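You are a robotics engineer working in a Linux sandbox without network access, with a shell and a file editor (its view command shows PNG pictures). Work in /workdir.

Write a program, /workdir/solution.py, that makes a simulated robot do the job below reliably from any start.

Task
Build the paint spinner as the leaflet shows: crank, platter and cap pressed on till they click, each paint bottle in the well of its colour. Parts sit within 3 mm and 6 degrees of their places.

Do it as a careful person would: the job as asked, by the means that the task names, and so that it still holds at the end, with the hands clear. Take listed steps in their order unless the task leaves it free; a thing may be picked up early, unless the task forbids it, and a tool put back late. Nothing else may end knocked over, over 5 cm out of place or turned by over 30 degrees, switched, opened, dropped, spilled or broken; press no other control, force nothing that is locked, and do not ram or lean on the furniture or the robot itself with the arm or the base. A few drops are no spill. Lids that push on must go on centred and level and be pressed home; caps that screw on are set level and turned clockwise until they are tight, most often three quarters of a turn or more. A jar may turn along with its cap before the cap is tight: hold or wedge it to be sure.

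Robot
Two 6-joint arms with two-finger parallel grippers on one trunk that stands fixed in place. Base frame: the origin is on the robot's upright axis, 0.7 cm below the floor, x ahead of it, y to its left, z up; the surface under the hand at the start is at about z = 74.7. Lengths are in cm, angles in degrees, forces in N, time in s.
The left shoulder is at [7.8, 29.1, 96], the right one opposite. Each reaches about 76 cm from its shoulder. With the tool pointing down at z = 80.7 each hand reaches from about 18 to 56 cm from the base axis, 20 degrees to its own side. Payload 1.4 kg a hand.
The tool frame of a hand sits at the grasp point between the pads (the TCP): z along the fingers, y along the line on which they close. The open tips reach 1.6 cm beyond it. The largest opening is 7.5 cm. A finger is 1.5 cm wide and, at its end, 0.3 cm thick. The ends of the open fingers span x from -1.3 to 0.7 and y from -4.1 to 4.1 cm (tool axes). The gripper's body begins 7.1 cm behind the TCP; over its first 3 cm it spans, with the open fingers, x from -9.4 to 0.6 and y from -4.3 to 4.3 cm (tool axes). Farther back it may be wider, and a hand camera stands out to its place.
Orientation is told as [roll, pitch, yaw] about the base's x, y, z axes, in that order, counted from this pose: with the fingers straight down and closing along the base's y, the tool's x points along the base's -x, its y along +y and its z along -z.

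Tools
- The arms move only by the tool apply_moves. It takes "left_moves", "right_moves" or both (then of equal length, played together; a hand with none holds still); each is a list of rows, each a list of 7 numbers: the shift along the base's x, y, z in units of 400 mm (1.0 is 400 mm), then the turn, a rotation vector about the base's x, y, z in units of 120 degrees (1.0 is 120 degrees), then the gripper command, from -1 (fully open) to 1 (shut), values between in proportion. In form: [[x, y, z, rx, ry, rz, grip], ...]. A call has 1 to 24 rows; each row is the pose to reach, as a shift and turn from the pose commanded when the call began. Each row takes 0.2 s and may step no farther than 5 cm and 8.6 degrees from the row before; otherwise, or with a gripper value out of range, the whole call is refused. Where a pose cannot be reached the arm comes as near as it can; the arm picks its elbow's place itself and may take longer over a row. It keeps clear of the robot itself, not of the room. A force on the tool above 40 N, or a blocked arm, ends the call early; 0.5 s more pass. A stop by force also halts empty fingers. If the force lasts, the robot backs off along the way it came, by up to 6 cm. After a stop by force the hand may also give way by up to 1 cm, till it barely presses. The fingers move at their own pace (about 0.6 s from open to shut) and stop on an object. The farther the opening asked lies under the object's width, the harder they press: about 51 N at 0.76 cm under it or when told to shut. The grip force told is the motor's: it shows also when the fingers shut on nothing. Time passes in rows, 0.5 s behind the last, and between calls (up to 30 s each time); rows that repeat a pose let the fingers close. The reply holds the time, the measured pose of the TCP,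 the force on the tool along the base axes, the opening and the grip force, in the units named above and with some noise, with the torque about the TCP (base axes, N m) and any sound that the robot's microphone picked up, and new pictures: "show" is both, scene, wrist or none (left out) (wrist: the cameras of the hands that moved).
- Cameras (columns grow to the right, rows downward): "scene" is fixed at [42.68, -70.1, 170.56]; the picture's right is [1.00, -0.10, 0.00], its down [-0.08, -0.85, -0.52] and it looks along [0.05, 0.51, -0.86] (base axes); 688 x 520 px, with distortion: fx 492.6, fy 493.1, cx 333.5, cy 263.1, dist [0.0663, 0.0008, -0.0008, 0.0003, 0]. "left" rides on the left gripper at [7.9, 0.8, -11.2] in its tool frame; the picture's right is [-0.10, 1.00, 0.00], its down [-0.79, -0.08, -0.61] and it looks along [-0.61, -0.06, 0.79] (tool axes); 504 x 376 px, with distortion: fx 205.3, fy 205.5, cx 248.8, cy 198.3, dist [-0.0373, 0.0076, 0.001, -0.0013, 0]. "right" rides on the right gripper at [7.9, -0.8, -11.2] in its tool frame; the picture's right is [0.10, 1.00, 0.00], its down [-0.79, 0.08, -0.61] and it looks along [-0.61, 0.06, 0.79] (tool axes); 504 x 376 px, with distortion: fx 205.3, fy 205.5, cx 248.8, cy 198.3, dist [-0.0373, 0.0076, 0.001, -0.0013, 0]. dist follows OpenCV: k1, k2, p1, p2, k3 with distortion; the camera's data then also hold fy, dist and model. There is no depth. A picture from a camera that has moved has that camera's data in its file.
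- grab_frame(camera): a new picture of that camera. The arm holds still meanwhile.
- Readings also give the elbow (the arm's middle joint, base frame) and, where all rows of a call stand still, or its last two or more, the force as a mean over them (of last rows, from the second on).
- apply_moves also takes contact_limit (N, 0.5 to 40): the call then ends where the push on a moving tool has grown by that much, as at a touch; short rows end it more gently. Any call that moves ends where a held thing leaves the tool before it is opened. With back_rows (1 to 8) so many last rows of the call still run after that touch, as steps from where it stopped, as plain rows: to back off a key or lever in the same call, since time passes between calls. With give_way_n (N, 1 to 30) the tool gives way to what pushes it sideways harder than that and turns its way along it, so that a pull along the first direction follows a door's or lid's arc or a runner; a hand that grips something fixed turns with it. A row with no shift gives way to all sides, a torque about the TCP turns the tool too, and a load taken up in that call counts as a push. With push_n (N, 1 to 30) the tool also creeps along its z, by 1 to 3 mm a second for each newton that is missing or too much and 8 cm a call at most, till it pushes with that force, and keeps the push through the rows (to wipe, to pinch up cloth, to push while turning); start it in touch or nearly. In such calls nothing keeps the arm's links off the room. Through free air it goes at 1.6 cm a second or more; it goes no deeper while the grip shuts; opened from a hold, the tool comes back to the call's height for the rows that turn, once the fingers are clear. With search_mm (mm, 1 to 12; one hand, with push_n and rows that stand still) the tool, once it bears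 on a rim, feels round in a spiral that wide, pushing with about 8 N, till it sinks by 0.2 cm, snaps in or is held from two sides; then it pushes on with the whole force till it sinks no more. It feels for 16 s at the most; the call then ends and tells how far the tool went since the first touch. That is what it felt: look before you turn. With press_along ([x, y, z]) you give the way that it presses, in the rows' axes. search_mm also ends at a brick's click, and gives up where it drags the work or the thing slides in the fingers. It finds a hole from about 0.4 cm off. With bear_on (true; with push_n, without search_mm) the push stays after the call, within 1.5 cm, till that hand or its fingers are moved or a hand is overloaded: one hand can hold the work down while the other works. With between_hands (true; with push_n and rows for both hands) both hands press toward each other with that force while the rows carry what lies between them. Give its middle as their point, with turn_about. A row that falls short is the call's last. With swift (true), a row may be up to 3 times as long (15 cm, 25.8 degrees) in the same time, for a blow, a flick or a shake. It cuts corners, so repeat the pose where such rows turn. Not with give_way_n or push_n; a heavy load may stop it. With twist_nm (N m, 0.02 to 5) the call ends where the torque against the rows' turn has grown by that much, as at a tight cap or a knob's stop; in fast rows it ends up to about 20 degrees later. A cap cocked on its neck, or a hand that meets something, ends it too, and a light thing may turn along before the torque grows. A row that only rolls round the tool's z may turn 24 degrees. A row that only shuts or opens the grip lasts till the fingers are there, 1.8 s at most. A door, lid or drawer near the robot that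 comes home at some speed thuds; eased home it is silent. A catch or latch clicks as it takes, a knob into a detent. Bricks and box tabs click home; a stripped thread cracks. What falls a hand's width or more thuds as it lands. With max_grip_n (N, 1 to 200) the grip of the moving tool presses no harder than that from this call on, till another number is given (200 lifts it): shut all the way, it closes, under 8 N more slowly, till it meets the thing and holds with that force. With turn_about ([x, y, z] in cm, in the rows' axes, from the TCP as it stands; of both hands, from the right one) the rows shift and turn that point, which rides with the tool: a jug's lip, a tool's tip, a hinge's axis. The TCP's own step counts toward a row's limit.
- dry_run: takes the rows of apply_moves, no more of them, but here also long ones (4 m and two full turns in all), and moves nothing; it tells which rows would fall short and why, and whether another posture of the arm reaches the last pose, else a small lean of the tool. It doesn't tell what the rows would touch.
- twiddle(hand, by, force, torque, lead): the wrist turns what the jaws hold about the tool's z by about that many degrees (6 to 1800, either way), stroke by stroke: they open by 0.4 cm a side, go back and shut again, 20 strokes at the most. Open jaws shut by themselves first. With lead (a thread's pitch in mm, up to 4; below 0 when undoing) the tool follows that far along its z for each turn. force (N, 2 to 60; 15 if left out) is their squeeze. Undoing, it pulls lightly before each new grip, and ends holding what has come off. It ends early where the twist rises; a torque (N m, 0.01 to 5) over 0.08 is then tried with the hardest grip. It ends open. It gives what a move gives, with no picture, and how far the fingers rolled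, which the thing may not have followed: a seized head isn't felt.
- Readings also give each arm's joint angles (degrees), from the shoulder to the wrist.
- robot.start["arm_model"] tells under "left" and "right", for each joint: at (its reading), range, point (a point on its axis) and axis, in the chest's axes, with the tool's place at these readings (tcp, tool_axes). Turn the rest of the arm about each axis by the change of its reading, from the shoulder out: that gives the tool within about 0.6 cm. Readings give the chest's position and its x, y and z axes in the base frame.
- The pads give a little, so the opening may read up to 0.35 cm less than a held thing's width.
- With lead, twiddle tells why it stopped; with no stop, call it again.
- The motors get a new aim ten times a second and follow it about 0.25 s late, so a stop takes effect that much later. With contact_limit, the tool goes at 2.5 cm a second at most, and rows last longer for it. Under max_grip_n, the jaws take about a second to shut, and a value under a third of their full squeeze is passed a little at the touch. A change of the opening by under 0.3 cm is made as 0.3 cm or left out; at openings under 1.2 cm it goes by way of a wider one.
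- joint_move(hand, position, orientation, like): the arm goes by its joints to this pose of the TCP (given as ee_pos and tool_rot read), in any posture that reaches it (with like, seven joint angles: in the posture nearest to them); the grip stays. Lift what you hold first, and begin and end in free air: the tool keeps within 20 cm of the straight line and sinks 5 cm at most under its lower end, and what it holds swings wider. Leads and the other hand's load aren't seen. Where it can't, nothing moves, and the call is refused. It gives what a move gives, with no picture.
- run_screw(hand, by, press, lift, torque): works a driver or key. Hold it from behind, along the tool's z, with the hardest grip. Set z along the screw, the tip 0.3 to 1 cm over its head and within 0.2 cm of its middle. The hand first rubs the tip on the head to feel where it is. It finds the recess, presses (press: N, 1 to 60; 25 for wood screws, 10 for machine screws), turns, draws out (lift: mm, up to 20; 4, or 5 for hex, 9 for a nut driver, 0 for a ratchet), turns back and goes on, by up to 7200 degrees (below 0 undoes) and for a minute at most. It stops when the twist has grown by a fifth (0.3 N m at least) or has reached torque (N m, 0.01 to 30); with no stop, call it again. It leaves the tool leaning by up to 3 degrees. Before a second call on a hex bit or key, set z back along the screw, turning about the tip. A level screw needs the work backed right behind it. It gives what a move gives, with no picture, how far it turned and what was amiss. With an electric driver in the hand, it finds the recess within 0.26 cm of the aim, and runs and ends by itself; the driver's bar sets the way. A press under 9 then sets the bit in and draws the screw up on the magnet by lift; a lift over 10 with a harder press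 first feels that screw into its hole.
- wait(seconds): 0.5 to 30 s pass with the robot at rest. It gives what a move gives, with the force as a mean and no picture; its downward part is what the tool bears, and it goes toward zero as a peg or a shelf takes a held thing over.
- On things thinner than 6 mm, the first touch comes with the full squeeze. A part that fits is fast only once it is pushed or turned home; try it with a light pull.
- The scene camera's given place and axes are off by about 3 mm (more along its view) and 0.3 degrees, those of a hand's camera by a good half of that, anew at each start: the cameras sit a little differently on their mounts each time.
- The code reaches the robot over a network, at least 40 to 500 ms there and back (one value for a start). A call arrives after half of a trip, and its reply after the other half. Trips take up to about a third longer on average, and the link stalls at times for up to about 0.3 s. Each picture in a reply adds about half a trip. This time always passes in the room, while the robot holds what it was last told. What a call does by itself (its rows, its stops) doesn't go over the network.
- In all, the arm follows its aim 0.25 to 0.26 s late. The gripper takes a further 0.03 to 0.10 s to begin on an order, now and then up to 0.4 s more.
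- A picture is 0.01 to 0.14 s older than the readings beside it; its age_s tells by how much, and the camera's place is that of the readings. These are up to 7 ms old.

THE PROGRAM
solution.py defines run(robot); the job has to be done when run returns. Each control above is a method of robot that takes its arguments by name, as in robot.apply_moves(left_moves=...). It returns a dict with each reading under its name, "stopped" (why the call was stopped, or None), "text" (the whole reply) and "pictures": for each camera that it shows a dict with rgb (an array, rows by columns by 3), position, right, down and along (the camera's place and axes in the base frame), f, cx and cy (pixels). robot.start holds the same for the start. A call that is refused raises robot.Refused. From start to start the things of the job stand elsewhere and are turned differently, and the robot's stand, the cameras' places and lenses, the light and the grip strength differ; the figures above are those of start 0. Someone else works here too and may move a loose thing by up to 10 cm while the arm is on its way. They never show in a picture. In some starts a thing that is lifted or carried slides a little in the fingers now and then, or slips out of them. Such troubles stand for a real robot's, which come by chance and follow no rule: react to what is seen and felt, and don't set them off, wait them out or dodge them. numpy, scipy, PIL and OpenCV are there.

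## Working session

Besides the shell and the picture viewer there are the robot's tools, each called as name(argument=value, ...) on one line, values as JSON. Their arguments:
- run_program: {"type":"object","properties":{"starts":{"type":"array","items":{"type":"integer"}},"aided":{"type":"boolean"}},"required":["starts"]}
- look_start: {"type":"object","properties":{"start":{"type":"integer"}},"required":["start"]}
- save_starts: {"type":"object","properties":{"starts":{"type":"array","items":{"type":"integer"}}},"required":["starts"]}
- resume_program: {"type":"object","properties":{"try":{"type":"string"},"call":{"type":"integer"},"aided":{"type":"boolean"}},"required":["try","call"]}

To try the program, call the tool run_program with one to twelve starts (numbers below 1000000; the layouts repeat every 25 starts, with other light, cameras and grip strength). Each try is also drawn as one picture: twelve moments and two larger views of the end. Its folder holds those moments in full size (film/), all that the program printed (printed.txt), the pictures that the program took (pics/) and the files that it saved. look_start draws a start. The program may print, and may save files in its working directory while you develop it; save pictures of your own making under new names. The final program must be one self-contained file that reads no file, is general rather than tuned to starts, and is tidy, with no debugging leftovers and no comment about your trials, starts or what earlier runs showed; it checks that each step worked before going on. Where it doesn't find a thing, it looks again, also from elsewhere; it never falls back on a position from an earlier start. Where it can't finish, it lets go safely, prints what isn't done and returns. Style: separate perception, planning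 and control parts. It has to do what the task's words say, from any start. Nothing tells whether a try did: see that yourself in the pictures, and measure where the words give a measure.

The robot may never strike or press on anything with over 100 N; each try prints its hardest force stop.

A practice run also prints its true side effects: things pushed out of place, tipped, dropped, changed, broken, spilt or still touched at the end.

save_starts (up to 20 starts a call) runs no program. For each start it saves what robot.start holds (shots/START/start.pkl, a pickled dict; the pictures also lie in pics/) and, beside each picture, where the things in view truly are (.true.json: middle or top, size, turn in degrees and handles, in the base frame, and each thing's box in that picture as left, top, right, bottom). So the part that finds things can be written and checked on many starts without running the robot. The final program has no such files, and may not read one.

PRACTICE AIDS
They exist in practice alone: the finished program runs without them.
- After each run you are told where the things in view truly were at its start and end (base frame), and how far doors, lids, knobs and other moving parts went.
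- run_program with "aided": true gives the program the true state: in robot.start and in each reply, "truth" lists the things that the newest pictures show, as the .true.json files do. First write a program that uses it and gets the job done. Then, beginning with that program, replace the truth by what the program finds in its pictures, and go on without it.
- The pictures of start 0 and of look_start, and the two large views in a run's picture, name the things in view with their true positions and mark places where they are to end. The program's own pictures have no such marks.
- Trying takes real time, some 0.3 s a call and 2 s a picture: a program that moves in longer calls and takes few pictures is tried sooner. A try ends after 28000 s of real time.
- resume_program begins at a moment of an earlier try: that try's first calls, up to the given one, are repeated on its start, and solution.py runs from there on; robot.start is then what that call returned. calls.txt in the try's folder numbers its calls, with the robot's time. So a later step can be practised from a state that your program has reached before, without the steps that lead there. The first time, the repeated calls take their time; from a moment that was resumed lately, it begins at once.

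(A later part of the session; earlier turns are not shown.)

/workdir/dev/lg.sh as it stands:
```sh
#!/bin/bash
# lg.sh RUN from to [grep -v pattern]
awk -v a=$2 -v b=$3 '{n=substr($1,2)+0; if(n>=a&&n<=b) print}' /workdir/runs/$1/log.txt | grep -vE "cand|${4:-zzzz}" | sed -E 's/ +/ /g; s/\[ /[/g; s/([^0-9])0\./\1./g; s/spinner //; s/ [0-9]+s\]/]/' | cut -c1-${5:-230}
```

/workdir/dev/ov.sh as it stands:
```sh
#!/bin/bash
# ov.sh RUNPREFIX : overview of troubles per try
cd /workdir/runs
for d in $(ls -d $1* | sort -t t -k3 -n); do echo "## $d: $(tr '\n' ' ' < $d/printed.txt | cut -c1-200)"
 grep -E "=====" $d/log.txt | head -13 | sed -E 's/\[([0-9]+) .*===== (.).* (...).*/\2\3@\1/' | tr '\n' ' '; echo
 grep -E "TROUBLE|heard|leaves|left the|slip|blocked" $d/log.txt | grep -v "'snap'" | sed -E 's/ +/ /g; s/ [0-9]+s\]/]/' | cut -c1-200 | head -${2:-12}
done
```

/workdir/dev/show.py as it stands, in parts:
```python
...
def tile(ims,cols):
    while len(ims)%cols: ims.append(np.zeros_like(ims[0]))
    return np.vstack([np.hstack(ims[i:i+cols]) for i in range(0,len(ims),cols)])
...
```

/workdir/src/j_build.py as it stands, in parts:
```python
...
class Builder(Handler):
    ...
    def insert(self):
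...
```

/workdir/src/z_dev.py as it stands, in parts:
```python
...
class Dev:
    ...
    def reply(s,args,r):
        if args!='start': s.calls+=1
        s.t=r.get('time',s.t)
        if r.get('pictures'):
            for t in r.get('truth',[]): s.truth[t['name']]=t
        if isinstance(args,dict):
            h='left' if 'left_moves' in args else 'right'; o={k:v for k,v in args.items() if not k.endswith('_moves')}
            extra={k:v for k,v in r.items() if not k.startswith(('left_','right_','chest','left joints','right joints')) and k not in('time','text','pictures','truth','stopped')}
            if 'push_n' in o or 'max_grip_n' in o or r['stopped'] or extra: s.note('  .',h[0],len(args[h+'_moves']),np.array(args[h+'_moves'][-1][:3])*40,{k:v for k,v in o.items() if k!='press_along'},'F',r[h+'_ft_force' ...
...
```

run_program(starts=[0,5,6,14,15,20], aided=true)

```text
start 0: the program ran to its end; ended at 1421 s after 816 calls; force stops 1, the hardest at 44 N; side effects: none; picture: runs/017_start0/film.png
truly, at the start (base frame, cm): spinner base middle [52.5, 5.3, 77.7], turned -89.0 degrees; red gear middle [77.7, -26.5, 78.0], turned -136.0 degrees; yellow gear middle [42.6, -51.5, 76.0], turned 65.0 degrees; blue gear middle [74.0, -40.8, 77.6], turned 41.0 degrees; gear bridge middle [48.7, -24.8, 77.6], turned -84.0 degrees; splash guard middle [45.7, 44.9, 77.8], turned -84.0 degrees; round card middle [35.0, 31.0, 77.8], turned -84.0 degrees; red paint bottle middle [42.3, -23.8, 79.7], turned -173.0 degrees; yellow paint bottle middle [59.8, -27.0, 79.7], turned 23.0 degrees; blue paint bottle middle [36.4, 4.9, 78.9], turned 145.0 degrees; orange crank middle [34.3, -27.0, 76.0], turned 83.0 degrees; black platter middle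 [50.8, 30.5, 77.3], turned 77.0 degrees; purple cap middle [32.0, 15.5, 76.0], turned 120.0 degrees; bowl board middle [40.2, 38.4, 76.7], turned -84.0 degrees; gear board middle [49.2, -24.8, 75.8], turned -84.0 degrees
truly, at the end (base frame, cm): spinner base middle [49.6, 6.2, 77.7], turned -74.0 degrees; yellow gear middle [51.6, 8.3, 78.1], turned 81.0 degrees; blue gear middle [53.5, 1.6, 79.7], turned 112.0 degrees; gear bridge middle [52.2, 6.1, 80.6], turned -74.0 degrees; splash guard middle [50.3, 12.7, 82.6], turned -138.0 degrees; round card middle [50.4, 12.4, 84.0], turned -114.0 degrees; red paint bottle middle [43.8, 3.6, 80.9], turned -114.0 degrees; yellow paint bottle middle [45.2, -1.3, 80.9], turned 86.0 degrees; blue paint bottle middle [46.5, -6.1, 80.9], turned 136.0 degrees; orange crank middle [53.8, 0.3, 83.5], turned -77.0 degrees; black platter middle [50.4, 12.7, 84.0], turned 63.0 degrees; purple cap middle [50.4, 12.7, 85.5], turned 96.0 degrees; bowl board middle [40.2, 38.4, 76.7], turned -84.0 degrees
The paint spinner is built.

start 5: the program ran to its end; ended at 726 s after 452 calls; force stops 0; side effects: none; picture: runs/017_start5/film.png
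truly, at the start (base frame, cm): spinner base middle [47.8, -5.4, 77.1], turned -90.0 degrees; red gear middle [37.4, -35.8, 78.2], turned -34.0 degrees; yellow gear middle [63.1, -15.3, 75.4], turned -7.0 degrees; blue gear middle [60.7, -47.9, 77.6], turned -59.0 degrees; gear bridge middle [45.1, -34.3, 77.0], turned -91.0 degrees; splash guard middle [63.2, 38.6, 77.2], turned -139.0 degrees; round card middle [43.8, 24.8, 77.2], turned -96.0 degrees; red paint bottle middle [47.0, -52.9, 78.3], turned 93.0 degrees; yellow paint bottle middle [44.0, -52.2, 75.6], turned -178.0 degrees; blue paint bottle middle [32.8, -28.8, 79.1], turned 147.0 degrees; orange crank middle [61.9, -38.0, 75.1], turned 126.0 degrees; black platter middle [56.3, 21.3, 76.7], turned 92.0 degrees; purple cap middle [31.5, 3.7, 75.4], turned -169.0 degrees; gear board middle [45.6, -34.3, 75.2], turned -91.0 degrees; bowl board middle [50.4, 31.0, 76.1], turned -96.0 degrees
truly, at the end (base frame, cm): spinner base middle [47.8, -5.4, 77.1], turned -90.0 degrees; blue gear middle [50.2, -10.8, 79.1], turned -20.0 degrees; gear bridge middle [50.3, -6.2, 80.0], turned -90.0 degrees; splash guard middle [50.3, 0.7, 82.0], turned 160.0 degrees; round card middle [50.4, 0.5, 83.4], turned -105.0 degrees; red paint bottle middle [41.5, -6.3, 80.3], turned 171.0 degrees; yellow paint bottle middle [41.5, -11.3, 80.3], turned -107.0 degrees; blue paint bottle middle [41.5, -16.4, 80.3], turned 157.0 degrees; orange crank middle [50.2, -12.2, 82.9], turned -91.0 degrees; black platter middle [50.3, 0.6, 83.4], turned 76.0 degrees; purple cap middle [50.3, 0.6, 84.9], turned -120.0 degrees; gear board middle [45.6, -34.3, 75.2], turned -91.0 degrees
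The paint spinner is built.

start 6: the program ran to its end; ended at 203 s after 123 calls; force stops 0; side effects: none; picture: runs/017_start6/film.png
truly, at the start (base frame, cm): spinner base middle [48.6, -1.5, 76.3], turned -91.0 degrees; red gear middle [28.6, -34.3, 76.8], turned -129.0 degrees; yellow gear middle [77.0, -34.6, 74.6], turned 60.0 degrees; blue gear middle [53.2, -39.6, 76.9], turned -91.0 degrees; gear bridge middle [44.3, -31.9, 76.1], turned -91.0 degrees; splash guard middle [63.0, 42.4, 76.3], turned -136.0 degrees; round card middle [42.9, 25.7, 76.3], turned -91.0 degrees; red paint bottle middle [30.7, -12.7, 77.4], turned -41.0 degrees; yellow paint bottle middle [55.0, -54.5, 77.4], turned 77.0 degrees; blue paint bottle middle [62.2, -12.8, 77.4], turned 179.0 degrees; orange crank middle [58.5, -22.5, 74.8], turned -164.0 degrees; black platter middle [55.9, 25.5, 75.8], turned -91.0 degrees; purple cap middle [36.4, 7.0, 74.6], turned 30.0 degrees; gear board middle [44.8, -31.9, 74.3], turned -91.0 degrees; bowl board middle [49.0, 32.4, 75.2], turned -91.0 degrees
truly, at the end (base frame, cm): spinner base middle [48.6, -1.5, 76.3], turned -91.0 degrees; red gear middle [51.3, 4.4, 78.6], turned 10.0 degrees; yellow gear middle [77.6, -34.6, 74.6], turned 61.0 degrees; blue gear middle [47.8, -38.6, 76.9], turned -98.0 degrees; gear bridge middle [40.0, -29.9, 76.1], turned -98.0 degrees; splash guard middle [63.0, 42.4, 76.3], turned -136.0 degrees; round card middle [42.9, 25.7, 76.3], turned -91.0 degrees; red paint bottle middle [30.7, -12.7, 77.4], turned -41.0 degrees; yellow paint bottle middle [55.0, -54.5, 77.4], turned 77.0 degrees; blue paint bottle middle [62.2, -12.8, 77.4], turned 179.0 degrees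; orange crank middle [55.1, -22.3, 74.8], turned -171.0 degrees; black platter middle [55.9, 25.5, 75.8], turned -91.0 degrees; purple cap middle [36.4, 7.0, 74.6], turned 30.0 degrees; gear board middle [40.5, -29.9, 74.3], turned -98.0 degrees
Stopped: the yellow gear is out of reach.
Not done: yellow gear, blue gear, gear bridge, orange crank, splash guard, black platter, round card, purple cap, blue paint bottle, yellow paint bottle, red paint bottle.

start 14: the program ran to its end; ended at 653 s after 427 calls; force stops 0; side effects: none; picture: runs/017_start14/film.png
truly, at the start (base frame, cm): spinner base middle [50.5, 3.1, 77.9], turned -84.0 degrees; red gear middle [33.6, -37.4, 78.2], turned -34.0 degrees; yellow gear middle [67.5, -15.0, 76.2], turned -55.0 degrees; blue gear middle [64.7, -36.5, 78.6], turned -157.0 degrees; gear bridge middle [49.9, -28.2, 77.8], turned -84.0 degrees; splash guard middle [40.7, 45.5, 78.0], turned -101.0 degrees; round card middle [38.7, 27.9, 78.0], turned -80.0 degrees; red paint bottle middle [38.3, -46.7, 76.3], turned 5.0 degrees; yellow paint bottle middle [62.1, -24.1, 79.9], turned 143.0 degrees; blue paint bottle middle [36.3, -9.4, 79.1], turned -134.0 degrees; orange crank middle [33.4, -31.1, 75.9], turned -133.0 degrees; black platter middle [51.5, 30.2, 77.5], turned -80.0 degrees; purple cap middle [35.2, 4.1, 76.2], turned -12.0 degrees; bowl board middle [43.4, 35.6, 76.9], turned -80.0 degrees; gear board middle [50.4, -28.2, 76.0], turned -84.0 degrees
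truly, at the end (base frame, cm): spinner base middle [53.3, 0.2, 77.9], turned -95.0 degrees; blue gear middle [55.3, -5.5, 79.9], turned -126.0 degrees; gear bridge middle [55.7, -0.8, 80.8], turned -95.0 degrees; splash guard middle [56.3, 6.0, 82.8], turned -164.0 degrees; round card middle [56.5, 5.9, 84.2], turned -53.0 degrees; red paint bottle middle [47.0, -0.3, 81.1], turned 92.0 degrees; yellow paint bottle middle [46.6, -5.3, 81.1], turned -176.0 degrees; blue paint bottle middle [46.1, -10.3, 81.1], turned -139.0 degrees; orange crank middle [55.3, -6.8, 83.7], turned -93.0 degrees; black platter middle [56.3, 5.9, 84.2], turned -111.0 degrees; purple cap middle [56.3, 5.9, 85.7], turned 16.0 degrees; bowl board middle [43.4, 35.6, 76.9], turned -80.0 degrees
The paint spinner is built.

start 15: the program ran to its end; ended at 1305 s after 589 calls; force stops 0; side effects: none; picture: runs/017_start15/film.png
truly, at the start (base frame, cm): spinner base middle [46.6, 5.6, 77.9], turned -93.0 degrees; red gear middle [30.8, -42.6, 76.1], turned -4.0 degrees; yellow gear middle [32.0, -25.9, 77.0], turned 45.0 degrees; blue gear middle [58.9, -15.7, 78.3], turned 86.0 degrees; gear bridge middle [41.7, -24.7, 77.8], turned -93.0 degrees; splash guard middle [58.7, 53.7, 77.9], turned 4.0 degrees; round card middle [40.8, 34.8, 78.0], turned -98.0 degrees; red paint bottle middle [71.4, -21.1, 79.1], turned 144.0 degrees; yellow paint bottle middle [49.3, -42.0, 79.1], turned 170.0 degrees; blue paint bottle middle [31.9, 2.4, 79.1], turned -102.0 degrees; orange crank middle [31.5, -12.6, 76.7], turned 40.0 degrees; black platter middle [53.7, 33.0, 77.5], turned -98.0 degrees; purple cap middle [43.5, 57.6, 76.1], turned -157.0 degrees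; gear board middle [42.2, -24.7, 76.0], turned -93.0 degrees; bowl board middle [47.6, 40.7, 76.9], turned -98.0 degrees
truly, at the end (base frame, cm): spinner base middle [46.6, 5.6, 77.9], turned -93.0 degrees; blue gear middle [48.9, 0.1, 79.9], turned 125.0 degrees; gear bridge middle [49.1, 4.7, 80.8], turned -93.0 degrees; splash guard middle [49.5, 11.5, 82.8], turned -76.0 degrees; round card middle [42.5, 37.2, 78.0], turned -105.0 degrees; red paint bottle middle [71.4, -21.1, 79.1], turned 144.0 degrees; yellow paint bottle middle [49.3, -42.0, 79.1], turned 170.0 degrees; blue paint bottle middle [31.9, 2.4, 79.1], turned -102.0 degrees; orange crank middle [48.8, -1.3, 83.7], turned -92.0 degrees; black platter middle [49.4, 11.5, 84.2], turned -119.0 degrees; purple cap middle [43.9, 58.9, 76.1], turned -166.0 degrees; bowl board middle [49.2, 42.8, 76.9], turned -99.0 degrees; gear board middle [42.2, -24.7, 76.0], turned -93.0 degrees
Stopped: the round card is not seen in the hand.
Not done: round card, purple cap, blue paint bottle, yellow paint bottle, red paint bottle.

start 20: the program ran to its end; ended at 1298 s after 802 calls; force stops 0; side effects: none; picture: runs/017_start20/film.png
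truly, at the start (base frame, cm): spinner base middle [55.9, 11.1, 76.4], turned -91.0 degrees; red gear middle [45.8, -14.8, 77.4], turned 105.0 degrees; yellow gear middle [68.2, -20.1, 75.3], turned -158.0 degrees; blue gear middle [42.1, -33.8, 76.8], turned 72.0 degrees; gear bridge middle [52.8, -19.1, 76.2], turned -88.0 degrees; splash guard middle [64.0, 59.4, 76.3], turned -86.0 degrees; round card middle [45.5, 39.8, 76.4], turned -97.0 degrees; red paint bottle middle [72.9, -32.6, 74.8], turned 87.0 degrees; yellow paint bottle middle [34.6, -14.8, 74.8], turned 92.0 degrees; blue paint bottle middle [55.8, -37.5, 77.5], turned -170.0 degrees; orange crank middle [35.6, 0.2, 74.3], turned -157.0 degrees; black platter middle [63.1, 37.5, 75.9], turned 0.0 degrees; purple cap middle [41.3, 14.7, 74.7], turned -26.0 degrees; gear board middle [53.3, -19.1, 74.4], turned -88.0 degrees; bowl board middle [52.3, 45.8, 75.3], turned -97.0 degrees
truly, at the end (base frame, cm): spinner base middle [55.9, 11.1, 76.4], turned -91.0 degrees; red gear middle [58.5, 17.1, 78.7], turned 179.0 degrees; blue gear middle [58.3, 5.6, 78.3], turned -179.0 degrees; gear bridge middle [58.4, 10.2, 79.2], turned -91.0 degrees; splash guard middle [58.6, 17.0, 81.2], turned -160.0 degrees; round card middle [45.4, 39.2, 77.0], turned -101.0 degrees; red paint bottle middle [72.9, -32.6, 74.8], turned 87.0 degrees; yellow paint bottle middle [34.6, -14.8, 74.8], turned 92.0 degrees; blue paint bottle middle [55.8, -37.5, 77.5], turned -170.0 degrees; orange crank middle [58.2, 4.3, 82.1], turned -94.0 degrees; black platter middle [58.5, 17.1, 82.6], turned -16.0 degrees; purple cap middle [41.3, 14.7, 74.7], turned -26.0 degrees; bowl board middle [52.4, 45.8, 75.3], turned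 -97.0 degrees
Stopped: the round card is not in sight.
Not done: round card, purple cap, blue paint bottle, yellow paint bottle, red paint bottle.
```

```bash
cd /workdir; dev/ov.sh 017 16
```

```text
## 017_start0: The paint spinner is built. 
rgea@46 ygea@207 bgea@230 gbri@252 ocra@362 sgua@442 bpla@490 rcar@519 pcap@699 bbot@725 ybot@752 rbot@783 ocra@806 
[145] TROUBLE the base is not where it was
[265] TROUBLE the seat of the gear bridge is out of reach
[286] TROUBLE the seat of the gear bridge is out of reach
[308] TROUBLE the seat of the gear bridge is out of reach
[329] TROUBLE the seat of the gear bridge is out of reach
[460] TROUBLE no steady grip on the splash guard is to be had
[723] . l 3 [0. 0. 0.] {} F [-0.2, 0.2, 1.7] gap 3.67 0.10 {'heard': 'pop', 'stops so far': '1, the hardest at 44 N'}
## 017_start5: The paint spinner is built. 
rgea@46 ygea@74 bgea@102 gbri@125 ocra@149 sgua@229 bpla@252 rcar@282 pcap@306 bbot@372 ybot@395 rbot@420 ocra@446 
[344] TROUBLE the purple cap does not click
[358] TROUBLE the purple cap does not click
[369] . r 6 [-0.03 -0.02 4. ] {} F [-0.1, -0.8, -2.2] gap 0.00 42.50 {'heard': 'pop'}
## 017_start6: Stopped: the yellow gear is out of reach. Not done: yellow gear, blue gear, gear bridge, orange crank, splash guard, black platter, round card, purple cap, blue paint bottle, yellow paint bottle, red 
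rgea@46 ygea@75 
[90] TROUBLE the yellow gear is out of reach
[94] TROUBLE the yellow gear is out of reach
[98] TROUBLE the yellow gear is out of reach
[102] TROUBLE the yellow gear is out of reach
[106] TROUBLE the yellow gear is out of reach
[110] TROUBLE the yellow gear is out of reach
[114] TROUBLE the yellow gear is out of reach
[118] TROUBLE the yellow gear is out of reach
[122] TROUBLE the yellow gear is out of reach
## 017_start14: The paint spinner is built. 
rgea@46 ygea@72 bgea@100 gbri@127 ocra@151 sgua@230 bpla@259 rcar@284 pcap@312 bbot@339 ybot@362 rbot@386 ocra@414 
[337] . l 3 [0. 0. 0.] {} F [1.2, -0.4, 0.9] gap 3.69 0.00 {'heard': 'pop'}
## 017_start15: Stopped: the round card is not seen in the hand. Not done: round card, purple cap, blue paint bottle, yellow paint bottle, red paint bottle. 
rgea@63 ygea@86 bgea@110 gbri@136 ocra@172 sgua@252 bpla@280 rcar@307 
[322] TROUBLE the round card is not seen in the hand
[354] TROUBLE the round card is not seen in the hand
[391] TROUBLE the round card is not seen in the hand
[421] TROUBLE the round card is not seen in the hand
[452] TROUBLE the round card is not seen in the hand
[483] TROUBLE the round card is not seen in the hand
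[519] TROUBLE the round card is not seen in the hand
[543] TROUBLE the round card is not seen in the hand
[576] TROUBLE the round card is not seen in the hand
## 017_start20: Stopped: the round card is not in sight. Not done: round card, purple cap, blue paint bottle, yellow paint bottle, red paint bottle. 
rgea@46 ygea@71 bgea@95 gbri@120 ocra@179 sgua@273 bpla@301 rcar@329 
[346] TROUBLE the round card is not seen in the hand
[371] TROUBLE the round card is not seen in the hand
[423] TROUBLE the round card is not in sight
[508] TROUBLE no steady grip on the round card is to be had
[580] TROUBLE no steady grip on the round card is to be had
[635] TROUBLE the round card is not in sight
[679] TROUBLE the round card is not in sight
[752] TROUBLE no steady grip on the round card is to be had
[801] TROUBLE the round card is not in sight
```

```bash
cd /workdir && dev/lg.sh 017_start14 296 339 "fit#| plan " 170; echo; dev/lg.sh 017_start5 296 372 "fit#| plan |push_n.: [123]\}|max_grip" 170; echo; dev/lg.sh 017_start0 530 725 "fit#| plan |push_n.: [123]\}|max_grip" 170
```

```text
[303] hover [-.03 .06 1.34]
[304] . l 4 [. . .] {'push_n': 2} F [-1.6, .3, .4] gap .05 59.10 
[305] . l 4 [. . .] {'push_n': 2} F [-3.2, .9, 3.5] gap .05 58.80 
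[306] seen [.04 .21 .25] T [.12 .38 -.45] tilt 14 yaw 41
[312] ON BASE [-.02 .13 .23] 2.58 -122.37 T [.04 .17 -.05] tilt 1 yaw 41
[312] ===== purple cap
[322] . l 3 [. . .] {'max_grip_n': 200} F [-3.1, 1.9, 2.6] gap 2.48 58.90 
[331] hover [.03 -.01 2.12]
[332] . l 10 [. . .] {'push_n': 3} F [4.0, -1.6, 5.3] gap 2.48 59.20 
[333] . l 4 [. . .] {'push_n': 3} F [4.3, -2.7, 4.2] gap 2.48 58.80 
[334] seen [.04 -.04 .26] T [.05 .07 .1 ] tilt 1 yaw 108
[335] . l 12 [. . .] {'push_n': 30} F [-6.9, 3.0, 28.3] gap 2.48 58.70 {'heard': 'snap'}
[336] . l 6 [. . .] {'push_n': 1} F [-6.7, 2.6, 2.4] gap 2.48 59.00 
[337] . l 3 [. . .] {} F [1.2, -.4, .9] gap 3.69 .00 {'heard': 'pop'}
[339] ON BASE [.02 -.12 .28] .86 77.32 T [.06 -.03 .1 ] tilt 0 yaw 111
[339] ===== blue paint bottle

[298] hover [.03 . 1.3 ]
[301] seen [-.01 .14 -.29] T [.2 .28 -.55] tilt 12 yaw -16
[306] ON BASE [.1 .09 .25] 2.05 -139.63 T [.1 .08 -.05] tilt 1 yaw -16
[306] ===== purple cap
[321] hover [.03 . 2.07]
[325] seen [-. -.02 .25] T [-. .08 .1 ] tilt 1 yaw -31
[326] . l 12 [. . .] {'push_n': 30} F [-7.9, 2.6, 27.7] gap 2.41 55.50 
[330] ON BASE [.02 -.11 .21] .35 85.56 T [-. -.12 .1 ] tilt 0 yaw -30
[340] . r 14 [. . .] {'push_n': 30} F [-7.4, -4.7, 29.0] gap .00 42.20 
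[344] TROUBLE the purple cap does not click
[345] ON BASE [-.06 -.02 .15] 3.22 85.16 T [-. -.02 .1 ] tilt 0 yaw -30
[354] . r 14 [. . .] {'push_n': 30} F [-10.0, -6.4, 29.6] gap .00 37.80 
[358] TROUBLE the purple cap does not click
[359] ON BASE [-.09 .01 .16] 4.42 86.04 T [-. -.02 .1 ] tilt 0 yaw -30
[367] . r 14 [. . .] {'push_n': 30} F [-7.8, -4.4, 29.3] gap .00 42.70 {'heard': 'snap'}
[369] . r 6 [-.03 -.02 4. ] {} F [-.1, -.8, -2.2] gap .00 42.50 {'heard': 'pop'}
[372] ON BASE [-.05 -.03 .19] 4.53 86.89 T [-. -.02 .1 ] tilt 0 yaw -30
[372] ===== blue paint bottle

[530] . r 1 [-. -. -.] {} F [-.7, -3.3, 1.3] gap 5.50 .10 {'stops so far': '1, the hardest at 44 N'}
[531] . r 1 [.01 -.05 -.15] {} F [.4, -1.2, .6] gap 5.50 .10 {'stops so far': '1, the hardest at 44 N'}
[532] . r 1 [-.02 -.04 -.08] {} F [.0, .3, .4] gap 5.50 .10 {'stops so far': '1, the hardest at 44 N'}
[534] . r 5 [.07 -.09 2.95] {} F [2.0, 2.6, -1.7] gap .06 50.60 {'stops so far': '1, the hardest at 44 N'}
[536] . r 14 [13.51 -16.54 6.21] {} F [-.3, -.3, .1] gap .06 50.70 {'stops so far': '1, the hardest at 44 N'}
[538] . r 1 [-.08 -.29 -.1 ] {} F [-.4, .4, 2.4] gap .06 50.90 {'stops so far': '1, the hardest at 44 N'}
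[540] . r 1 [-. -.02 -1.4 ] {} F [-1.0, -2.6, 2.6] gap .06 51.00 {'stops so far': '1, the hardest at 44 N'}
[541] . r 1 [.03 .02 .06] {} F [.5, .7, -.1] gap .06 51.40 {'stops so far': '1, the hardest at 44 N'}
[542] . r 1 [.01 .03 .06] {} F [-.8, -1.3, .8] gap .06 50.90 {'stops so far': '1, the hardest at 44 N'}
[542] hover [.02 .03 1.39]
[545] seen [-.07 .16 -.2 ] T [.06 .33 -.55] tilt 12 yaw -44
[546] . r 3 [. . .] {} F [-.7, -.8, 2.2] gap .72 .00 {'stops so far': '1, the hardest at 44 N'}
[547] . r 5 [-2.13 -1.72 .59] {} F [.9, 2.3, -4.1] gap .72 .10 {'stops so far': '1, the hardest at 44 N'}
[548] . r 7 [-.03 -.04 4.99] {} F [.5, -.7, -1.9] gap .72 .10 {'stops so far': '1, the hardest at 44 N'}
[549] . r 19 [4.91 4.21 -.31] {} F [5.0, 4.3, .8] gap .72 .00 {'stops so far': '1, the hardest at 44 N'}
[550] ON BASE [.42 -.15 .19] 1.20 -78.67 T [.36 -.07 -.05] tilt 1 yaw -42
[551] . l 3 [. . .] {} F [-.6, .1, -.8] gap 7.50 .10 {'stops so far': '1, the hardest at 44 N'}
[552] . r 24 [-25.26 -66.87 11.31] {} F [2.5, -1.4, .8] gap .72 .00 {'stops so far': '1, the hardest at 44 N'}
[553] . r 2 [-3.56 -.1 -.13] {} F [1.1, -1.4, .1] gap .72 .00 {'stops so far': '1, the hardest at 44 N'}
[554] . l 19 [30.32 -42.77 -12.36] {} F [-5.1, 2.8, -1.2] gap 7.50 .10 {'stops so far': '1, the hardest at 44 N'}
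[556] . l 1 [-.01 .04 -.71] {} F [4.6, -2.9, .5] gap 7.50 .10 {'stops so far': '1, the hardest at 44 N'}
[558] . l 5 [.1 . -2.28] {} F [-2.7, .6, .4] gap 4.50 .00 {'stops so far': '1, the hardest at 44 N'}
[559] . l 1 [-.02 -.01 -.08] {} F [2.0, -1.5, 1.6] gap 4.50 .00 {'stops so far': '1, the hardest at 44 N'}
[563] slid [.04 .45 . ] [.1 .25 -.01]
[564] . l 6 [.01 -. 3.5 ] {} F [-3.8, 1.7, -.8] gap 4.50 .00 {'stops so far': '1, the hardest at 44 N'}
[565] . l 3 [. . .] {} F [3.5, -.5, -.2] gap 7.50 .00 {'stops so far': '1, the hardest at 44 N'}
[566] . l 5 [.13 -1.45 1.59] {} F [-1.0, 1.1, -1.9] gap 7.50 .10 {'stops so far': '1, the hardest at 44 N'}
[567] ON BASE [.28 -.14 .21] 1.90 -78.62 T [.26 -.04 -.05] tilt 1 yaw -41
[568] . l 5 [-.22 .86 -1.22] {} F [-1.6, 1.1, .8] gap 7.50 .10 {'stops so far': '1, the hardest at 44 N'}
[570] . l 1 [.03 .23 -.59] {} F [-6.6, 3.6, -1.5] gap 7.50 .10 {'stops so far': '1, the hardest at 44 N'}
[572] . l 5 [-.03 -.02 -2.42] {} F [.1, .2, 1.2] gap 4.50 .00 {'stops so far': '1, the hardest at 44 N'}
[573] . l 1 [.02 -.05 -.09] {} F [-.4, .7, 1.4] gap 4.50 .00 {'stops so far': '1, the hardest at 44 N'}
[574] . l 1 [.03 -.05 -.05] {} F [-4.1, 2.2, .2] gap 4.50 .10 {'stops so far': '1, the hardest at 44 N'}
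[578] slid [.06 .31 -. ] [.07 .2 -.02]
[579] . l 6 [.01 -. 3.5 ] {} F [.5, .0, -1.2] gap 4.50 .00 {'stops so far': '1, the hardest at 44 N'}
[580] . l 3 [. . .] {} F [1.1, -.9, .4] gap 7.50 .00 {'stops so far': '1, the hardest at 44 N'}
[581] . l 5 [.23 -1.33 1.82] {} F [4.5, -2.2, .8] gap 7.50 .10 {'stops so far': '1, the hardest at 44 N'}
[582] ON BASE [.27 -.17 .3 ] 1.61 -79.89 T [.26 -.04 -.05] tilt 1 yaw -41
[583] . l 5 [-.35 .71 -1.26] {} F [-4.7, 1.6, -1.1] gap 7.50 .10 {'stops so far': '1, the hardest at 44 N'}
[585] . l 1 [.01 .23 -.63] {} F [5.5, -2.3, .7] gap 7.50 .00 {'stops so far': '1, the hardest at 44 N'}
[587] . l 5 [.09 . -2.35] {} F [-2.6, .9, .5] gap 4.50 .10 {'stops so far': '1, the hardest at 44 N'}
[588] . l 1 [-.02 . -.14] {} F [-3.0, 2.4, .5] gap 4.50 .00 {'stops so far': '1, the hardest at 44 N'}
[589] . l 1 [-. .03 -.07] {} F [.1, -.4, 1.0] gap 4.50 .10 {'stops so far': '1, the hardest at 44 N'}
[593] slid [.09 .31 . ] [.11 .21 .02]
[594] . l 6 [.01 -. 3.5 ] {} F [-1.6, -.1, -1.7] gap 4.50 .10 {'stops so far': '1, the hardest at 44 N'}
[595] . l 3 [. . .] {} F [-3.6, .9, -1.1] gap 7.50 .10 {'stops so far': '1, the hardest at 44 N'}
[596] . l 5 [.14 -1.36 1.89] {} F [5.4, -2.1, .6] gap 7.50 .00 {'stops so far': '1, the hardest at 44 N'}
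[597] ON BASE [.25 -.13 .33] 1.73 -79.21 T [.26 -.04 -.05] tilt 1 yaw -41
[598] . l 1 [-.41 .79 -1.17] {} F [-4.1, 1.1, -.9] gap 7.50 .00 {'stops so far': '1, the hardest at 44 N'}
[600] . l 1 [.08 .23 -.65] {} F [.6, -.3, .7] gap 7.50 .10 {'stops so far': '1, the hardest at 44 N'}
[602] . l 5 [.01 .02 -2.45] {} F [-1.3, .1, .7] gap 4.50 .00 {'stops so far': '1, the hardest at 44 N'}
[607] slid [.06 .27 -. ] [.03 .17 -.01]
[608] . l 6 [.01 -. 3.5 ] {} F [-1.2, .6, -1.5] gap 4.50 .20 {'stops so far': '1, the hardest at 44 N'}
[609] . l 3 [. . .] {} F [4.1, -1.9, .5] gap 7.50 .10 {'stops so far': '1, the hardest at 44 N'}
[610] . l 1 [.29 -1.35 1.77] {} F [-1.2, .7, -1.5] gap 7.50 .00 {'stops so far': '1, the hardest at 44 N'}
[611] ON BASE [.24 -.12 .28] 1.84 -79.30 T [.26 -.04 -.05] tilt 1 yaw -41
[612] . l 6 [-.35 .82 -1.34] {} F [-5.0, 1.5, -.5] gap 7.50 .00 {'stops so far': '1, the hardest at 44 N'}
[614] . l 1 [.05 .23 -.59] {} F [4.3, -1.5, 1.0] gap 7.50 .10 {'stops so far': '1, the hardest at 44 N'}
[616] . l 5 [-. . -2.41] {} F [-1.4, .7, .3] gap 4.50 .10 {'stops so far': '1, the hardest at 44 N'}
[617] . l 1 [-.04 -.05 -.05] {} F [6.1, -2.4, .0] gap 4.50 .10 {'stops so far': '1, the hardest at 44 N'}
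[618] . l 1 [.02 -.04 .15] {} F [.1, -.8, -.3] gap 4.50 .10 {'stops so far': '1, the hardest at 44 N'}
[622] slid [.05 .27 . ] [.05 .23 -.05]
[623] . l 6 [.01 -. 3.5 ] {} F [-1.8, .8, -1.3] gap 4.50 .10 {'stops so far': '1, the hardest at 44 N'}
[624] . l 3 [. . .] {} F [.0, .4, -1.3] gap 7.50 .00 {'stops so far': '1, the hardest at 44 N'}
[625] . l 6 [.21 -1.34 1.84] {} F [3.5, -.9, -1.1] gap 7.50 .10 {'stops so far': '1, the hardest at 44 N'}
[626] ON BASE [.24 -.1 .29] 1.72 -78.82 T [.29 .05 -.05] tilt 1 yaw -41
[627] . l 5 [-.35 .66 -1.3 ] {} F [-6.2, 1.7, -1.2] gap 7.50 .00 {'stops so far': '1, the hardest at 44 N'}
[629] . l 1 [-. .2 -.65] {} F [3.9, -1.3, 1.0] gap 7.50 .10 {'stops so far': '1, the hardest at 44 N'}
[631] . l 5 [. -.02 -2.41] {} F [1.0, -.7, .6] gap 4.50 .00 {'stops so far': '1, the hardest at 44 N'}
[636] slid [.04 .26 -. ] [.04 .18 .04]
[637] . l 6 [.01 -. 3.5 ] {} F [.4, -.8, -2.1] gap 4.50 .10 {'stops so far': '1, the hardest at 44 N'}
[638] . l 3 [. . .] {} F [-1.9, 1.6, -1.0] gap 7.50 .20 {'stops so far': '1, the hardest at 44 N'}
[639] . l 5 [.25 -1.28 2.16] {} F [4.9, -2.0, .2] gap 7.50 .10 {'stops so far': '1, the hardest at 44 N'}
[640] ON BASE [.26 -.09 .32] 1.53 -77.99 T [.29 .05 -.05] tilt 1 yaw -41
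[641] . l 1 [-.39 .83 -1.34] {} F [-5.8, 2.4, -1.2] gap 7.50 .00 {'stops so far': '1, the hardest at 44 N'}
[643] . l 1 [.03 .29 -.71] {} F [-5.7, 2.4, -1.0] gap 7.50 .00 {'stops so far': '1, the hardest at 44 N'}
[645] . l 5 [-.02 -.1 -2.47] {} F [-3.8, 1.0, .2] gap 4.50 .10 {'stops so far': '1, the hardest at 44 N'}
[650] slid [.02 .27 . ] [.04 .26 .03]
[651] . l 6 [.01 -. 3.5 ] {} F [-2.2, .4, -1.0] gap 4.50 .20 {'stops so far': '1, the hardest at 44 N'}
[652] . l 3 [. . .] {} F [2.7, -1.5, .3] gap 7.50 .00 {'stops so far': '1, the hardest at 44 N'}
[653] . l 1 [.29 -1.38 1.76] {} F [5.6, -2.4, 1.1] gap 7.50 .10 {'stops so far': '1, the hardest at 44 N'}
[654] ON BASE [.24 -.09 .3 ] 1.76 -77.99 T [.29 .05 -.05] tilt 1 yaw -41
[655] . l 1 [-.39 .86 -1.1 ] {} F [-5.9, 1.7, -1.1] gap 7.50 .10 {'stops so far': '1, the hardest at 44 N'}
[657] . l 1 [.02 .25 -.72] {} F [-2.1, .5, .4] gap 7.50 .10 {'stops so far': '1, the hardest at 44 N'}
[659] . l 5 [.03 -.06 -2.47] {} F [1.5, -.5, 1.5] gap 4.50 .10 {'stops so far': '1, the hardest at 44 N'}
[660] . l 1 [-. -.07 -.06] {} F [-2.3, .8, -.2] gap 4.50 .10 {'stops so far': '1, the hardest at 44 N'}
[664] slid [.02 .25 -. ] [.05 .21 .03]
[665] . l 6 [.01 -. 3.5 ] {} F [-.3, .2, -1.9] gap 4.50 .00 {'stops so far': '1, the hardest at 44 N'}
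[666] . l 3 [. . .] {} F [-1.2, -.4, -1.0] gap 7.50 .10 {'stops so far': '1, the hardest at 44 N'}
[667] . l 1 [.34 -1.4 1.7 ] {} F [.3, .3, -2.1] gap 7.50 .10 {'stops so far': '1, the hardest at 44 N'}
[668] ON BASE [.24 -.08 .32] 1.93 -78.40 T [.29 .05 -.05] tilt 1 yaw -41
[669] . l 5 [-.27 .78 -1.26] {} F [-6.0, 3.3, -2.1] gap 7.50 .00 {'stops so far': '1, the hardest at 44 N'}
[671] . l 1 [. .19 -.56] {} F [4.6, -2.3, 1.1] gap 7.50 .10 {'stops so far': '1, the hardest at 44 N'}
[673] . l 5 [.03 -.05 -2.43] {} F [-.6, 1.0, 1.1] gap 4.50 .00 {'stops so far': '1, the hardest at 44 N'}
[678] slid [.02 .26 -. ] [-. .2 -.03]
[679] . l 6 [.01 -. 3.5 ] {} F [-3.7, 1.5, -1.6] gap 4.50 .10 {'stops so far': '1, the hardest at 44 N'}
[680] . l 3 [. . .] {} F [-1.2, .2, -.5] gap 7.50 .10 {'stops so far': '1, the hardest at 44 N'}
[681] . l 5 [.27 -1.29 1.76] {} F [4.5, -1.3, -.2] gap 7.50 .00 {'stops so far': '1, the hardest at 44 N'}
[682] ON BASE [.25 -.08 .32] 1.79 -77.95 T [.29 .05 -.05] tilt 1 yaw -41
[683] . l 1 [-.51 .77 -1.13] {} F [-6.0, 1.2, -1.1] gap 7.50 .00 {'stops so far': '1, the hardest at 44 N'}
[685] . l 1 [-.04 .22 -.69] {} F [-3.3, .7, -1.3] gap 7.50 .00 {'stops so far': '1, the hardest at 44 N'}
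[687] . l 5 [.06 -. -2.37] {} F [-.1, .2, 1.1] gap 4.50 .00 {'stops so far': '1, the hardest at 44 N'}
[688] . l 1 [.03 -.04 -.1 ] {} F [2.8, -1.8, .7] gap 4.50 .10 {'stops so far': '1, the hardest at 44 N'}
[689] . l 1 [.03 -.04 .07] {} F [.6, .0, .0] gap 4.50 .10 {'stops so far': '1, the hardest at 44 N'}
[690] . l 1 [.03 -.04 .07] {} F [-4.8, 1.8, -.7] gap 4.50 .10 {'stops so far': '1, the hardest at 44 N'}
[695] slid [.01 .26 . ] [.07 .21 -.01]
[696] . l 6 [.01 -. 3.5 ] {} F [-1.6, 1.1, -1.1] gap 4.50 .10 {'stops so far': '1, the hardest at 44 N'}
[697] . l 3 [. . .] {} F [-2.2, .6, -1.0] gap 7.50 .10 {'stops so far': '1, the hardest at 44 N'}
[698] . l 1 [.33 -1.2 1.67] {} F [4.7, -1.7, 1.0] gap 7.50 .10 {'stops so far': '1, the hardest at 44 N'}
[699] ON BASE [.25 -.07 .31] 1.64 -78.17 T [.29 .05 -.05] tilt 1 yaw -41
[699] ===== purple cap
[700] . l 10 [-18.92 3.87 -8.43] {} F [1.4, -.8, .6] gap 7.50 .10 {'stops so far': '1, the hardest at 44 N'}
[702] . l 3 [. . .] {} F [-.4, .0, 1.1] gap 4.40 .00 {'stops so far': '1, the hardest at 44 N'}
[703] . l 1 [-.19 -.11 -1.01] {} F [3.5, -1.4, -1.2] gap 4.40 .00 {'stops so far': '1, the hardest at 44 N'}
[704] . l 5 [.04 -.03 -2.7 ] {'contact_limit': 10} F [-.5, -.2, .9] gap 4.40 .00 {'stops so far': '1, the hardest at 44 N'}
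[705] . l 5 [-.01 . -1.81] {'contact_limit': 10} F [.3, .3, 2.2] gap 4.40 .10 {'stops so far': '1, the hardest at 44 N'}
[707] . l 6 [-.02 -.01 3.06] {} F [-.2, -.1, -1.5] gap 2.48 50.80 {'stops so far': '1, the hardest at 44 N'}
[708] held change [.02 . -.17] [.12 -2.93 .65]
[709] . l 13 [18.57 -2.92 9.96] {} F [-6.4, 2.5, -2.1] gap 2.48 51.20 {'stops so far': '1, the hardest at 44 N'}
[711] . l 1 [.15 .27 -1.34] {} F [-.8, -.2, .2] gap 2.48 50.60 {'stops so far': '1, the hardest at 44 N'}
[713] . l 1 [.08 -. -.2 ] {} F [-5.3, 1.7, -1.8] gap 2.48 51.20 {'stops so far': '1, the hardest at 44 N'}
[714] . l 1 [-.04 -.01 -.11] {} F [3.9, -2.1, .0] gap 2.48 51.30 {'stops so far': '1, the hardest at 44 N'}
[715] . l 1 [. .01 .09] {} F [1.4, -1.0, -1.2] gap 2.48 51.10 {'stops so far': '1, the hardest at 44 N'}
[716] . l 1 [. -.04 .08] {} F [6.7, -2.8, -.3] gap 2.48 50.80 {'stops so far': '1, the hardest at 44 N'}
[716] hover [. .06 2.04]
[720] seen [-.01 .03 .18] T [-. .14 .1 ] tilt 1 yaw 169
[721] . l 12 [. . .] {'push_n': 30} F [-.6, -.6, 29.7] gap 2.48 50.50 {'heard': 'snap', 'stops so far': '1, the hardest at 44 N'}
[723] . l 3 [. . .] {} F [-.2, .2, 1.7] gap 3.67 .10 {'heard': 'pop', 'stops so far': '1, the hardest at 44 N'}
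[724] . l 7 [-.01 -.06 4.84] {} F [-4.6, 2.4, -.9] gap 3.67 .00 {'stops so far': '1, the hardest at 44 N'}
[725] ON BASE [.15 -.04 .03] 2.72 17.90 T [-.03 .04 .1 ] tilt 0 yaw 170
[725] ===== blue paint bottle
```

```bash
cd /workdir && sed -i "s/k not in('time','text','pictures','truth','stopped')/k not in('time','text','pictures','truth','stopped','stops so far')/" src/z_dev.py && sed -i 's/grep -vE "cand|/grep -vE "\\{\\} F .* [0-9.]+ +\\{.stops so far|cand|/' dev/lg.sh && ls runs/017_start14/pics | head -4; grep -E "track round card|track black platter|held.* round card" runs/017_start14/log.txt | cut -c1-60; grep -E "track round card" runs/016_start2/log.txt | tail -2| cut -c1-60; grep -c . runs/017_start14/calls.txt; ls runs/017_start14/pics | wc -l; cat dev/show.py | head -30
```

```text
000_left.json
000_left.png
000_right.json
000_right.png
[262 399s] fit#110 track black platter 0.99 115 err [-0.01 -
[287 434s] fit#120 track round card 0.99 132 err [-0.15 -0.3
[294 444s] fit#122 held0.8 round card 0.93 82 err [-0.17 -0.
[296 449s] fit#123 held0.05 round card 0.38 82 err [-0.03 -0
[296 449s] fit#124 held0.8 round card 0.36 81 err [0.18 0.12
[296 449s] fit#125 held3.0 round card 0.00 4 err [0.69 5.59 
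[300 459s] fit#128 held0.05 round card 0.48 82 err [ 0.02 -0
[300 459s] fit#129 held0.8 round card 0.49 82 err [ 0.02 -0.
[300 459s] fit#130 held3.0 round card 0.16 50 err [0.11 3.34
[302 460s] fit#132 held0.05 round card 0.50 82 err [ 0.08 -0
[302 460s] fit#133 held0.8 round card 0.44 80 err [0.31 0.28
[302 460s] fit#134 held3.0 round card 0.19 115 err [-3.06 -2
[312 473s] fit#138 track round card 1.00 70 err [ 0.06 -0.2 
[452 791s] fit#192 track round card 1.00 61 err [ 0.05 -0.37
[469 814s] fit#197 track round card 1.00 65 err [ 0.1  -0.31
427
234
import pickle,sys,cv2,numpy as np,glob
def pics(run):
    L=pickle.load(open(glob.glob(f'/workdir/runs/{run}*/**/log.pkl',recursive=True)[0],'rb')); out=[]
    for r in L:
        for c,p in (r.get('pictures') or {}).items(): out.append((r,c,p))
    return out
def tile(ims,cols):
    while len(ims)%cols: ims.append(np.zeros_like(ims[0]))
    return np.vstack([np.hstack(ims[i:i+cols]) for i in range(0,len(ims),cols)])
if __name__=='__main__':
    P=pics(sys.argv[1]); idx=eval(sys.argv[2]) if len(sys.argv)>2 and sys.argv[2]!='all' else range(len(P))
    sc=float(sys.argv[3]) if len(sys.argv)>3 else 1; cols=int(sys.argv[4]) if len(sys.argv)>4 else 4
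    crop=eval(sys.argv[5]) if len(sys.argv)>5 else (0,0,504,376)
    ims=[]
    for k,i in enumerate(idx):
        r,c,p=P[i]; im=p['rgb'][:,:,::-1]
        if c=='scene': im=cv2.resize(im,(504,376))
        cr=crop[k] if isinstance(crop,list) else crop
        im=cv2.resize(im[cr[1]:cr[1]+cr[3],cr[0]:cr[0]+cr[2]],None,fx=sc,fy=sc,interpolation=cv2.INTER_CUBIC)
        if c!="scene": im=np.ascontiguousarray(im[::-1,::-1])
        if len(sys.argv)>6: im=(255*(im/255.)**float(sys.argv[6])).astype(np.uint8)
        cv2.putText(im,f"{i} {c[0]} {r['tag']}",(3,16),0,0.55,(0,0,255),2); ims.append(im)
    cv2.imwrite('/workdir/view/v.png',tile(ims,cols))
```

```bash
cd /workdir && grep -E "fit#11[1-9]" runs/017_start14/log.txt | cut -c1-60; cat > /tmp/v.py <<'EOF'
import cv2,numpy as np,sys
sys.path.insert(0,'dev'); from show import tile
ims=[]
for run,n,c in (('017_start14',110,(380,470)),('017_start14',119,(380,440)),('013_start2',447,(360,340)),('017_start14',138,(380,400)),('016_start2',192,(380,400)),('016_start2',197,(380,400))):
    im=cv2.imread(f'runs/{run}/fit{n:03d}.jpg')[c[1]:c[1]+200,c[0]:c[0]+250]
    ims.append(cv2.resize((255*(im/255.)**.5).astype(np.uint8),None,fx=2.2,fy=2.2,interpolation=cv2.INTER_CUBIC))
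cv2.imwrite('view/v.png',tile(ims,3))
EOF
python3 /tmp/v.py
```

```text
[269 408s] fit#111 held0.8 black platter 0.92 127 err [ 0.07
[271 411s] fit#112 held0.05 black platter 0.87 127 err [ 0.0
[271 411s] fit#113 held0.8 black platter 0.88 127 err [ 0.03
[271 411s] fit#114 held3.0 black platter 0.89 128 err [ 0.03
[271 411s] fit#115 base spinner base 0.95 283 err [ 0.01 -0.
[273 412s] fit#116 held0.05 black platter 0.93 127 err [0.18
[273 412s] fit#117 base spinner base 0.95 285 err [0.16 0.04
[279 420s] fit#118 base spinner base 0.89 311 err [ 0.09 -0.
[284 428s] fit#119 base spinner base 0.95 291 err [0.11 0.02
```

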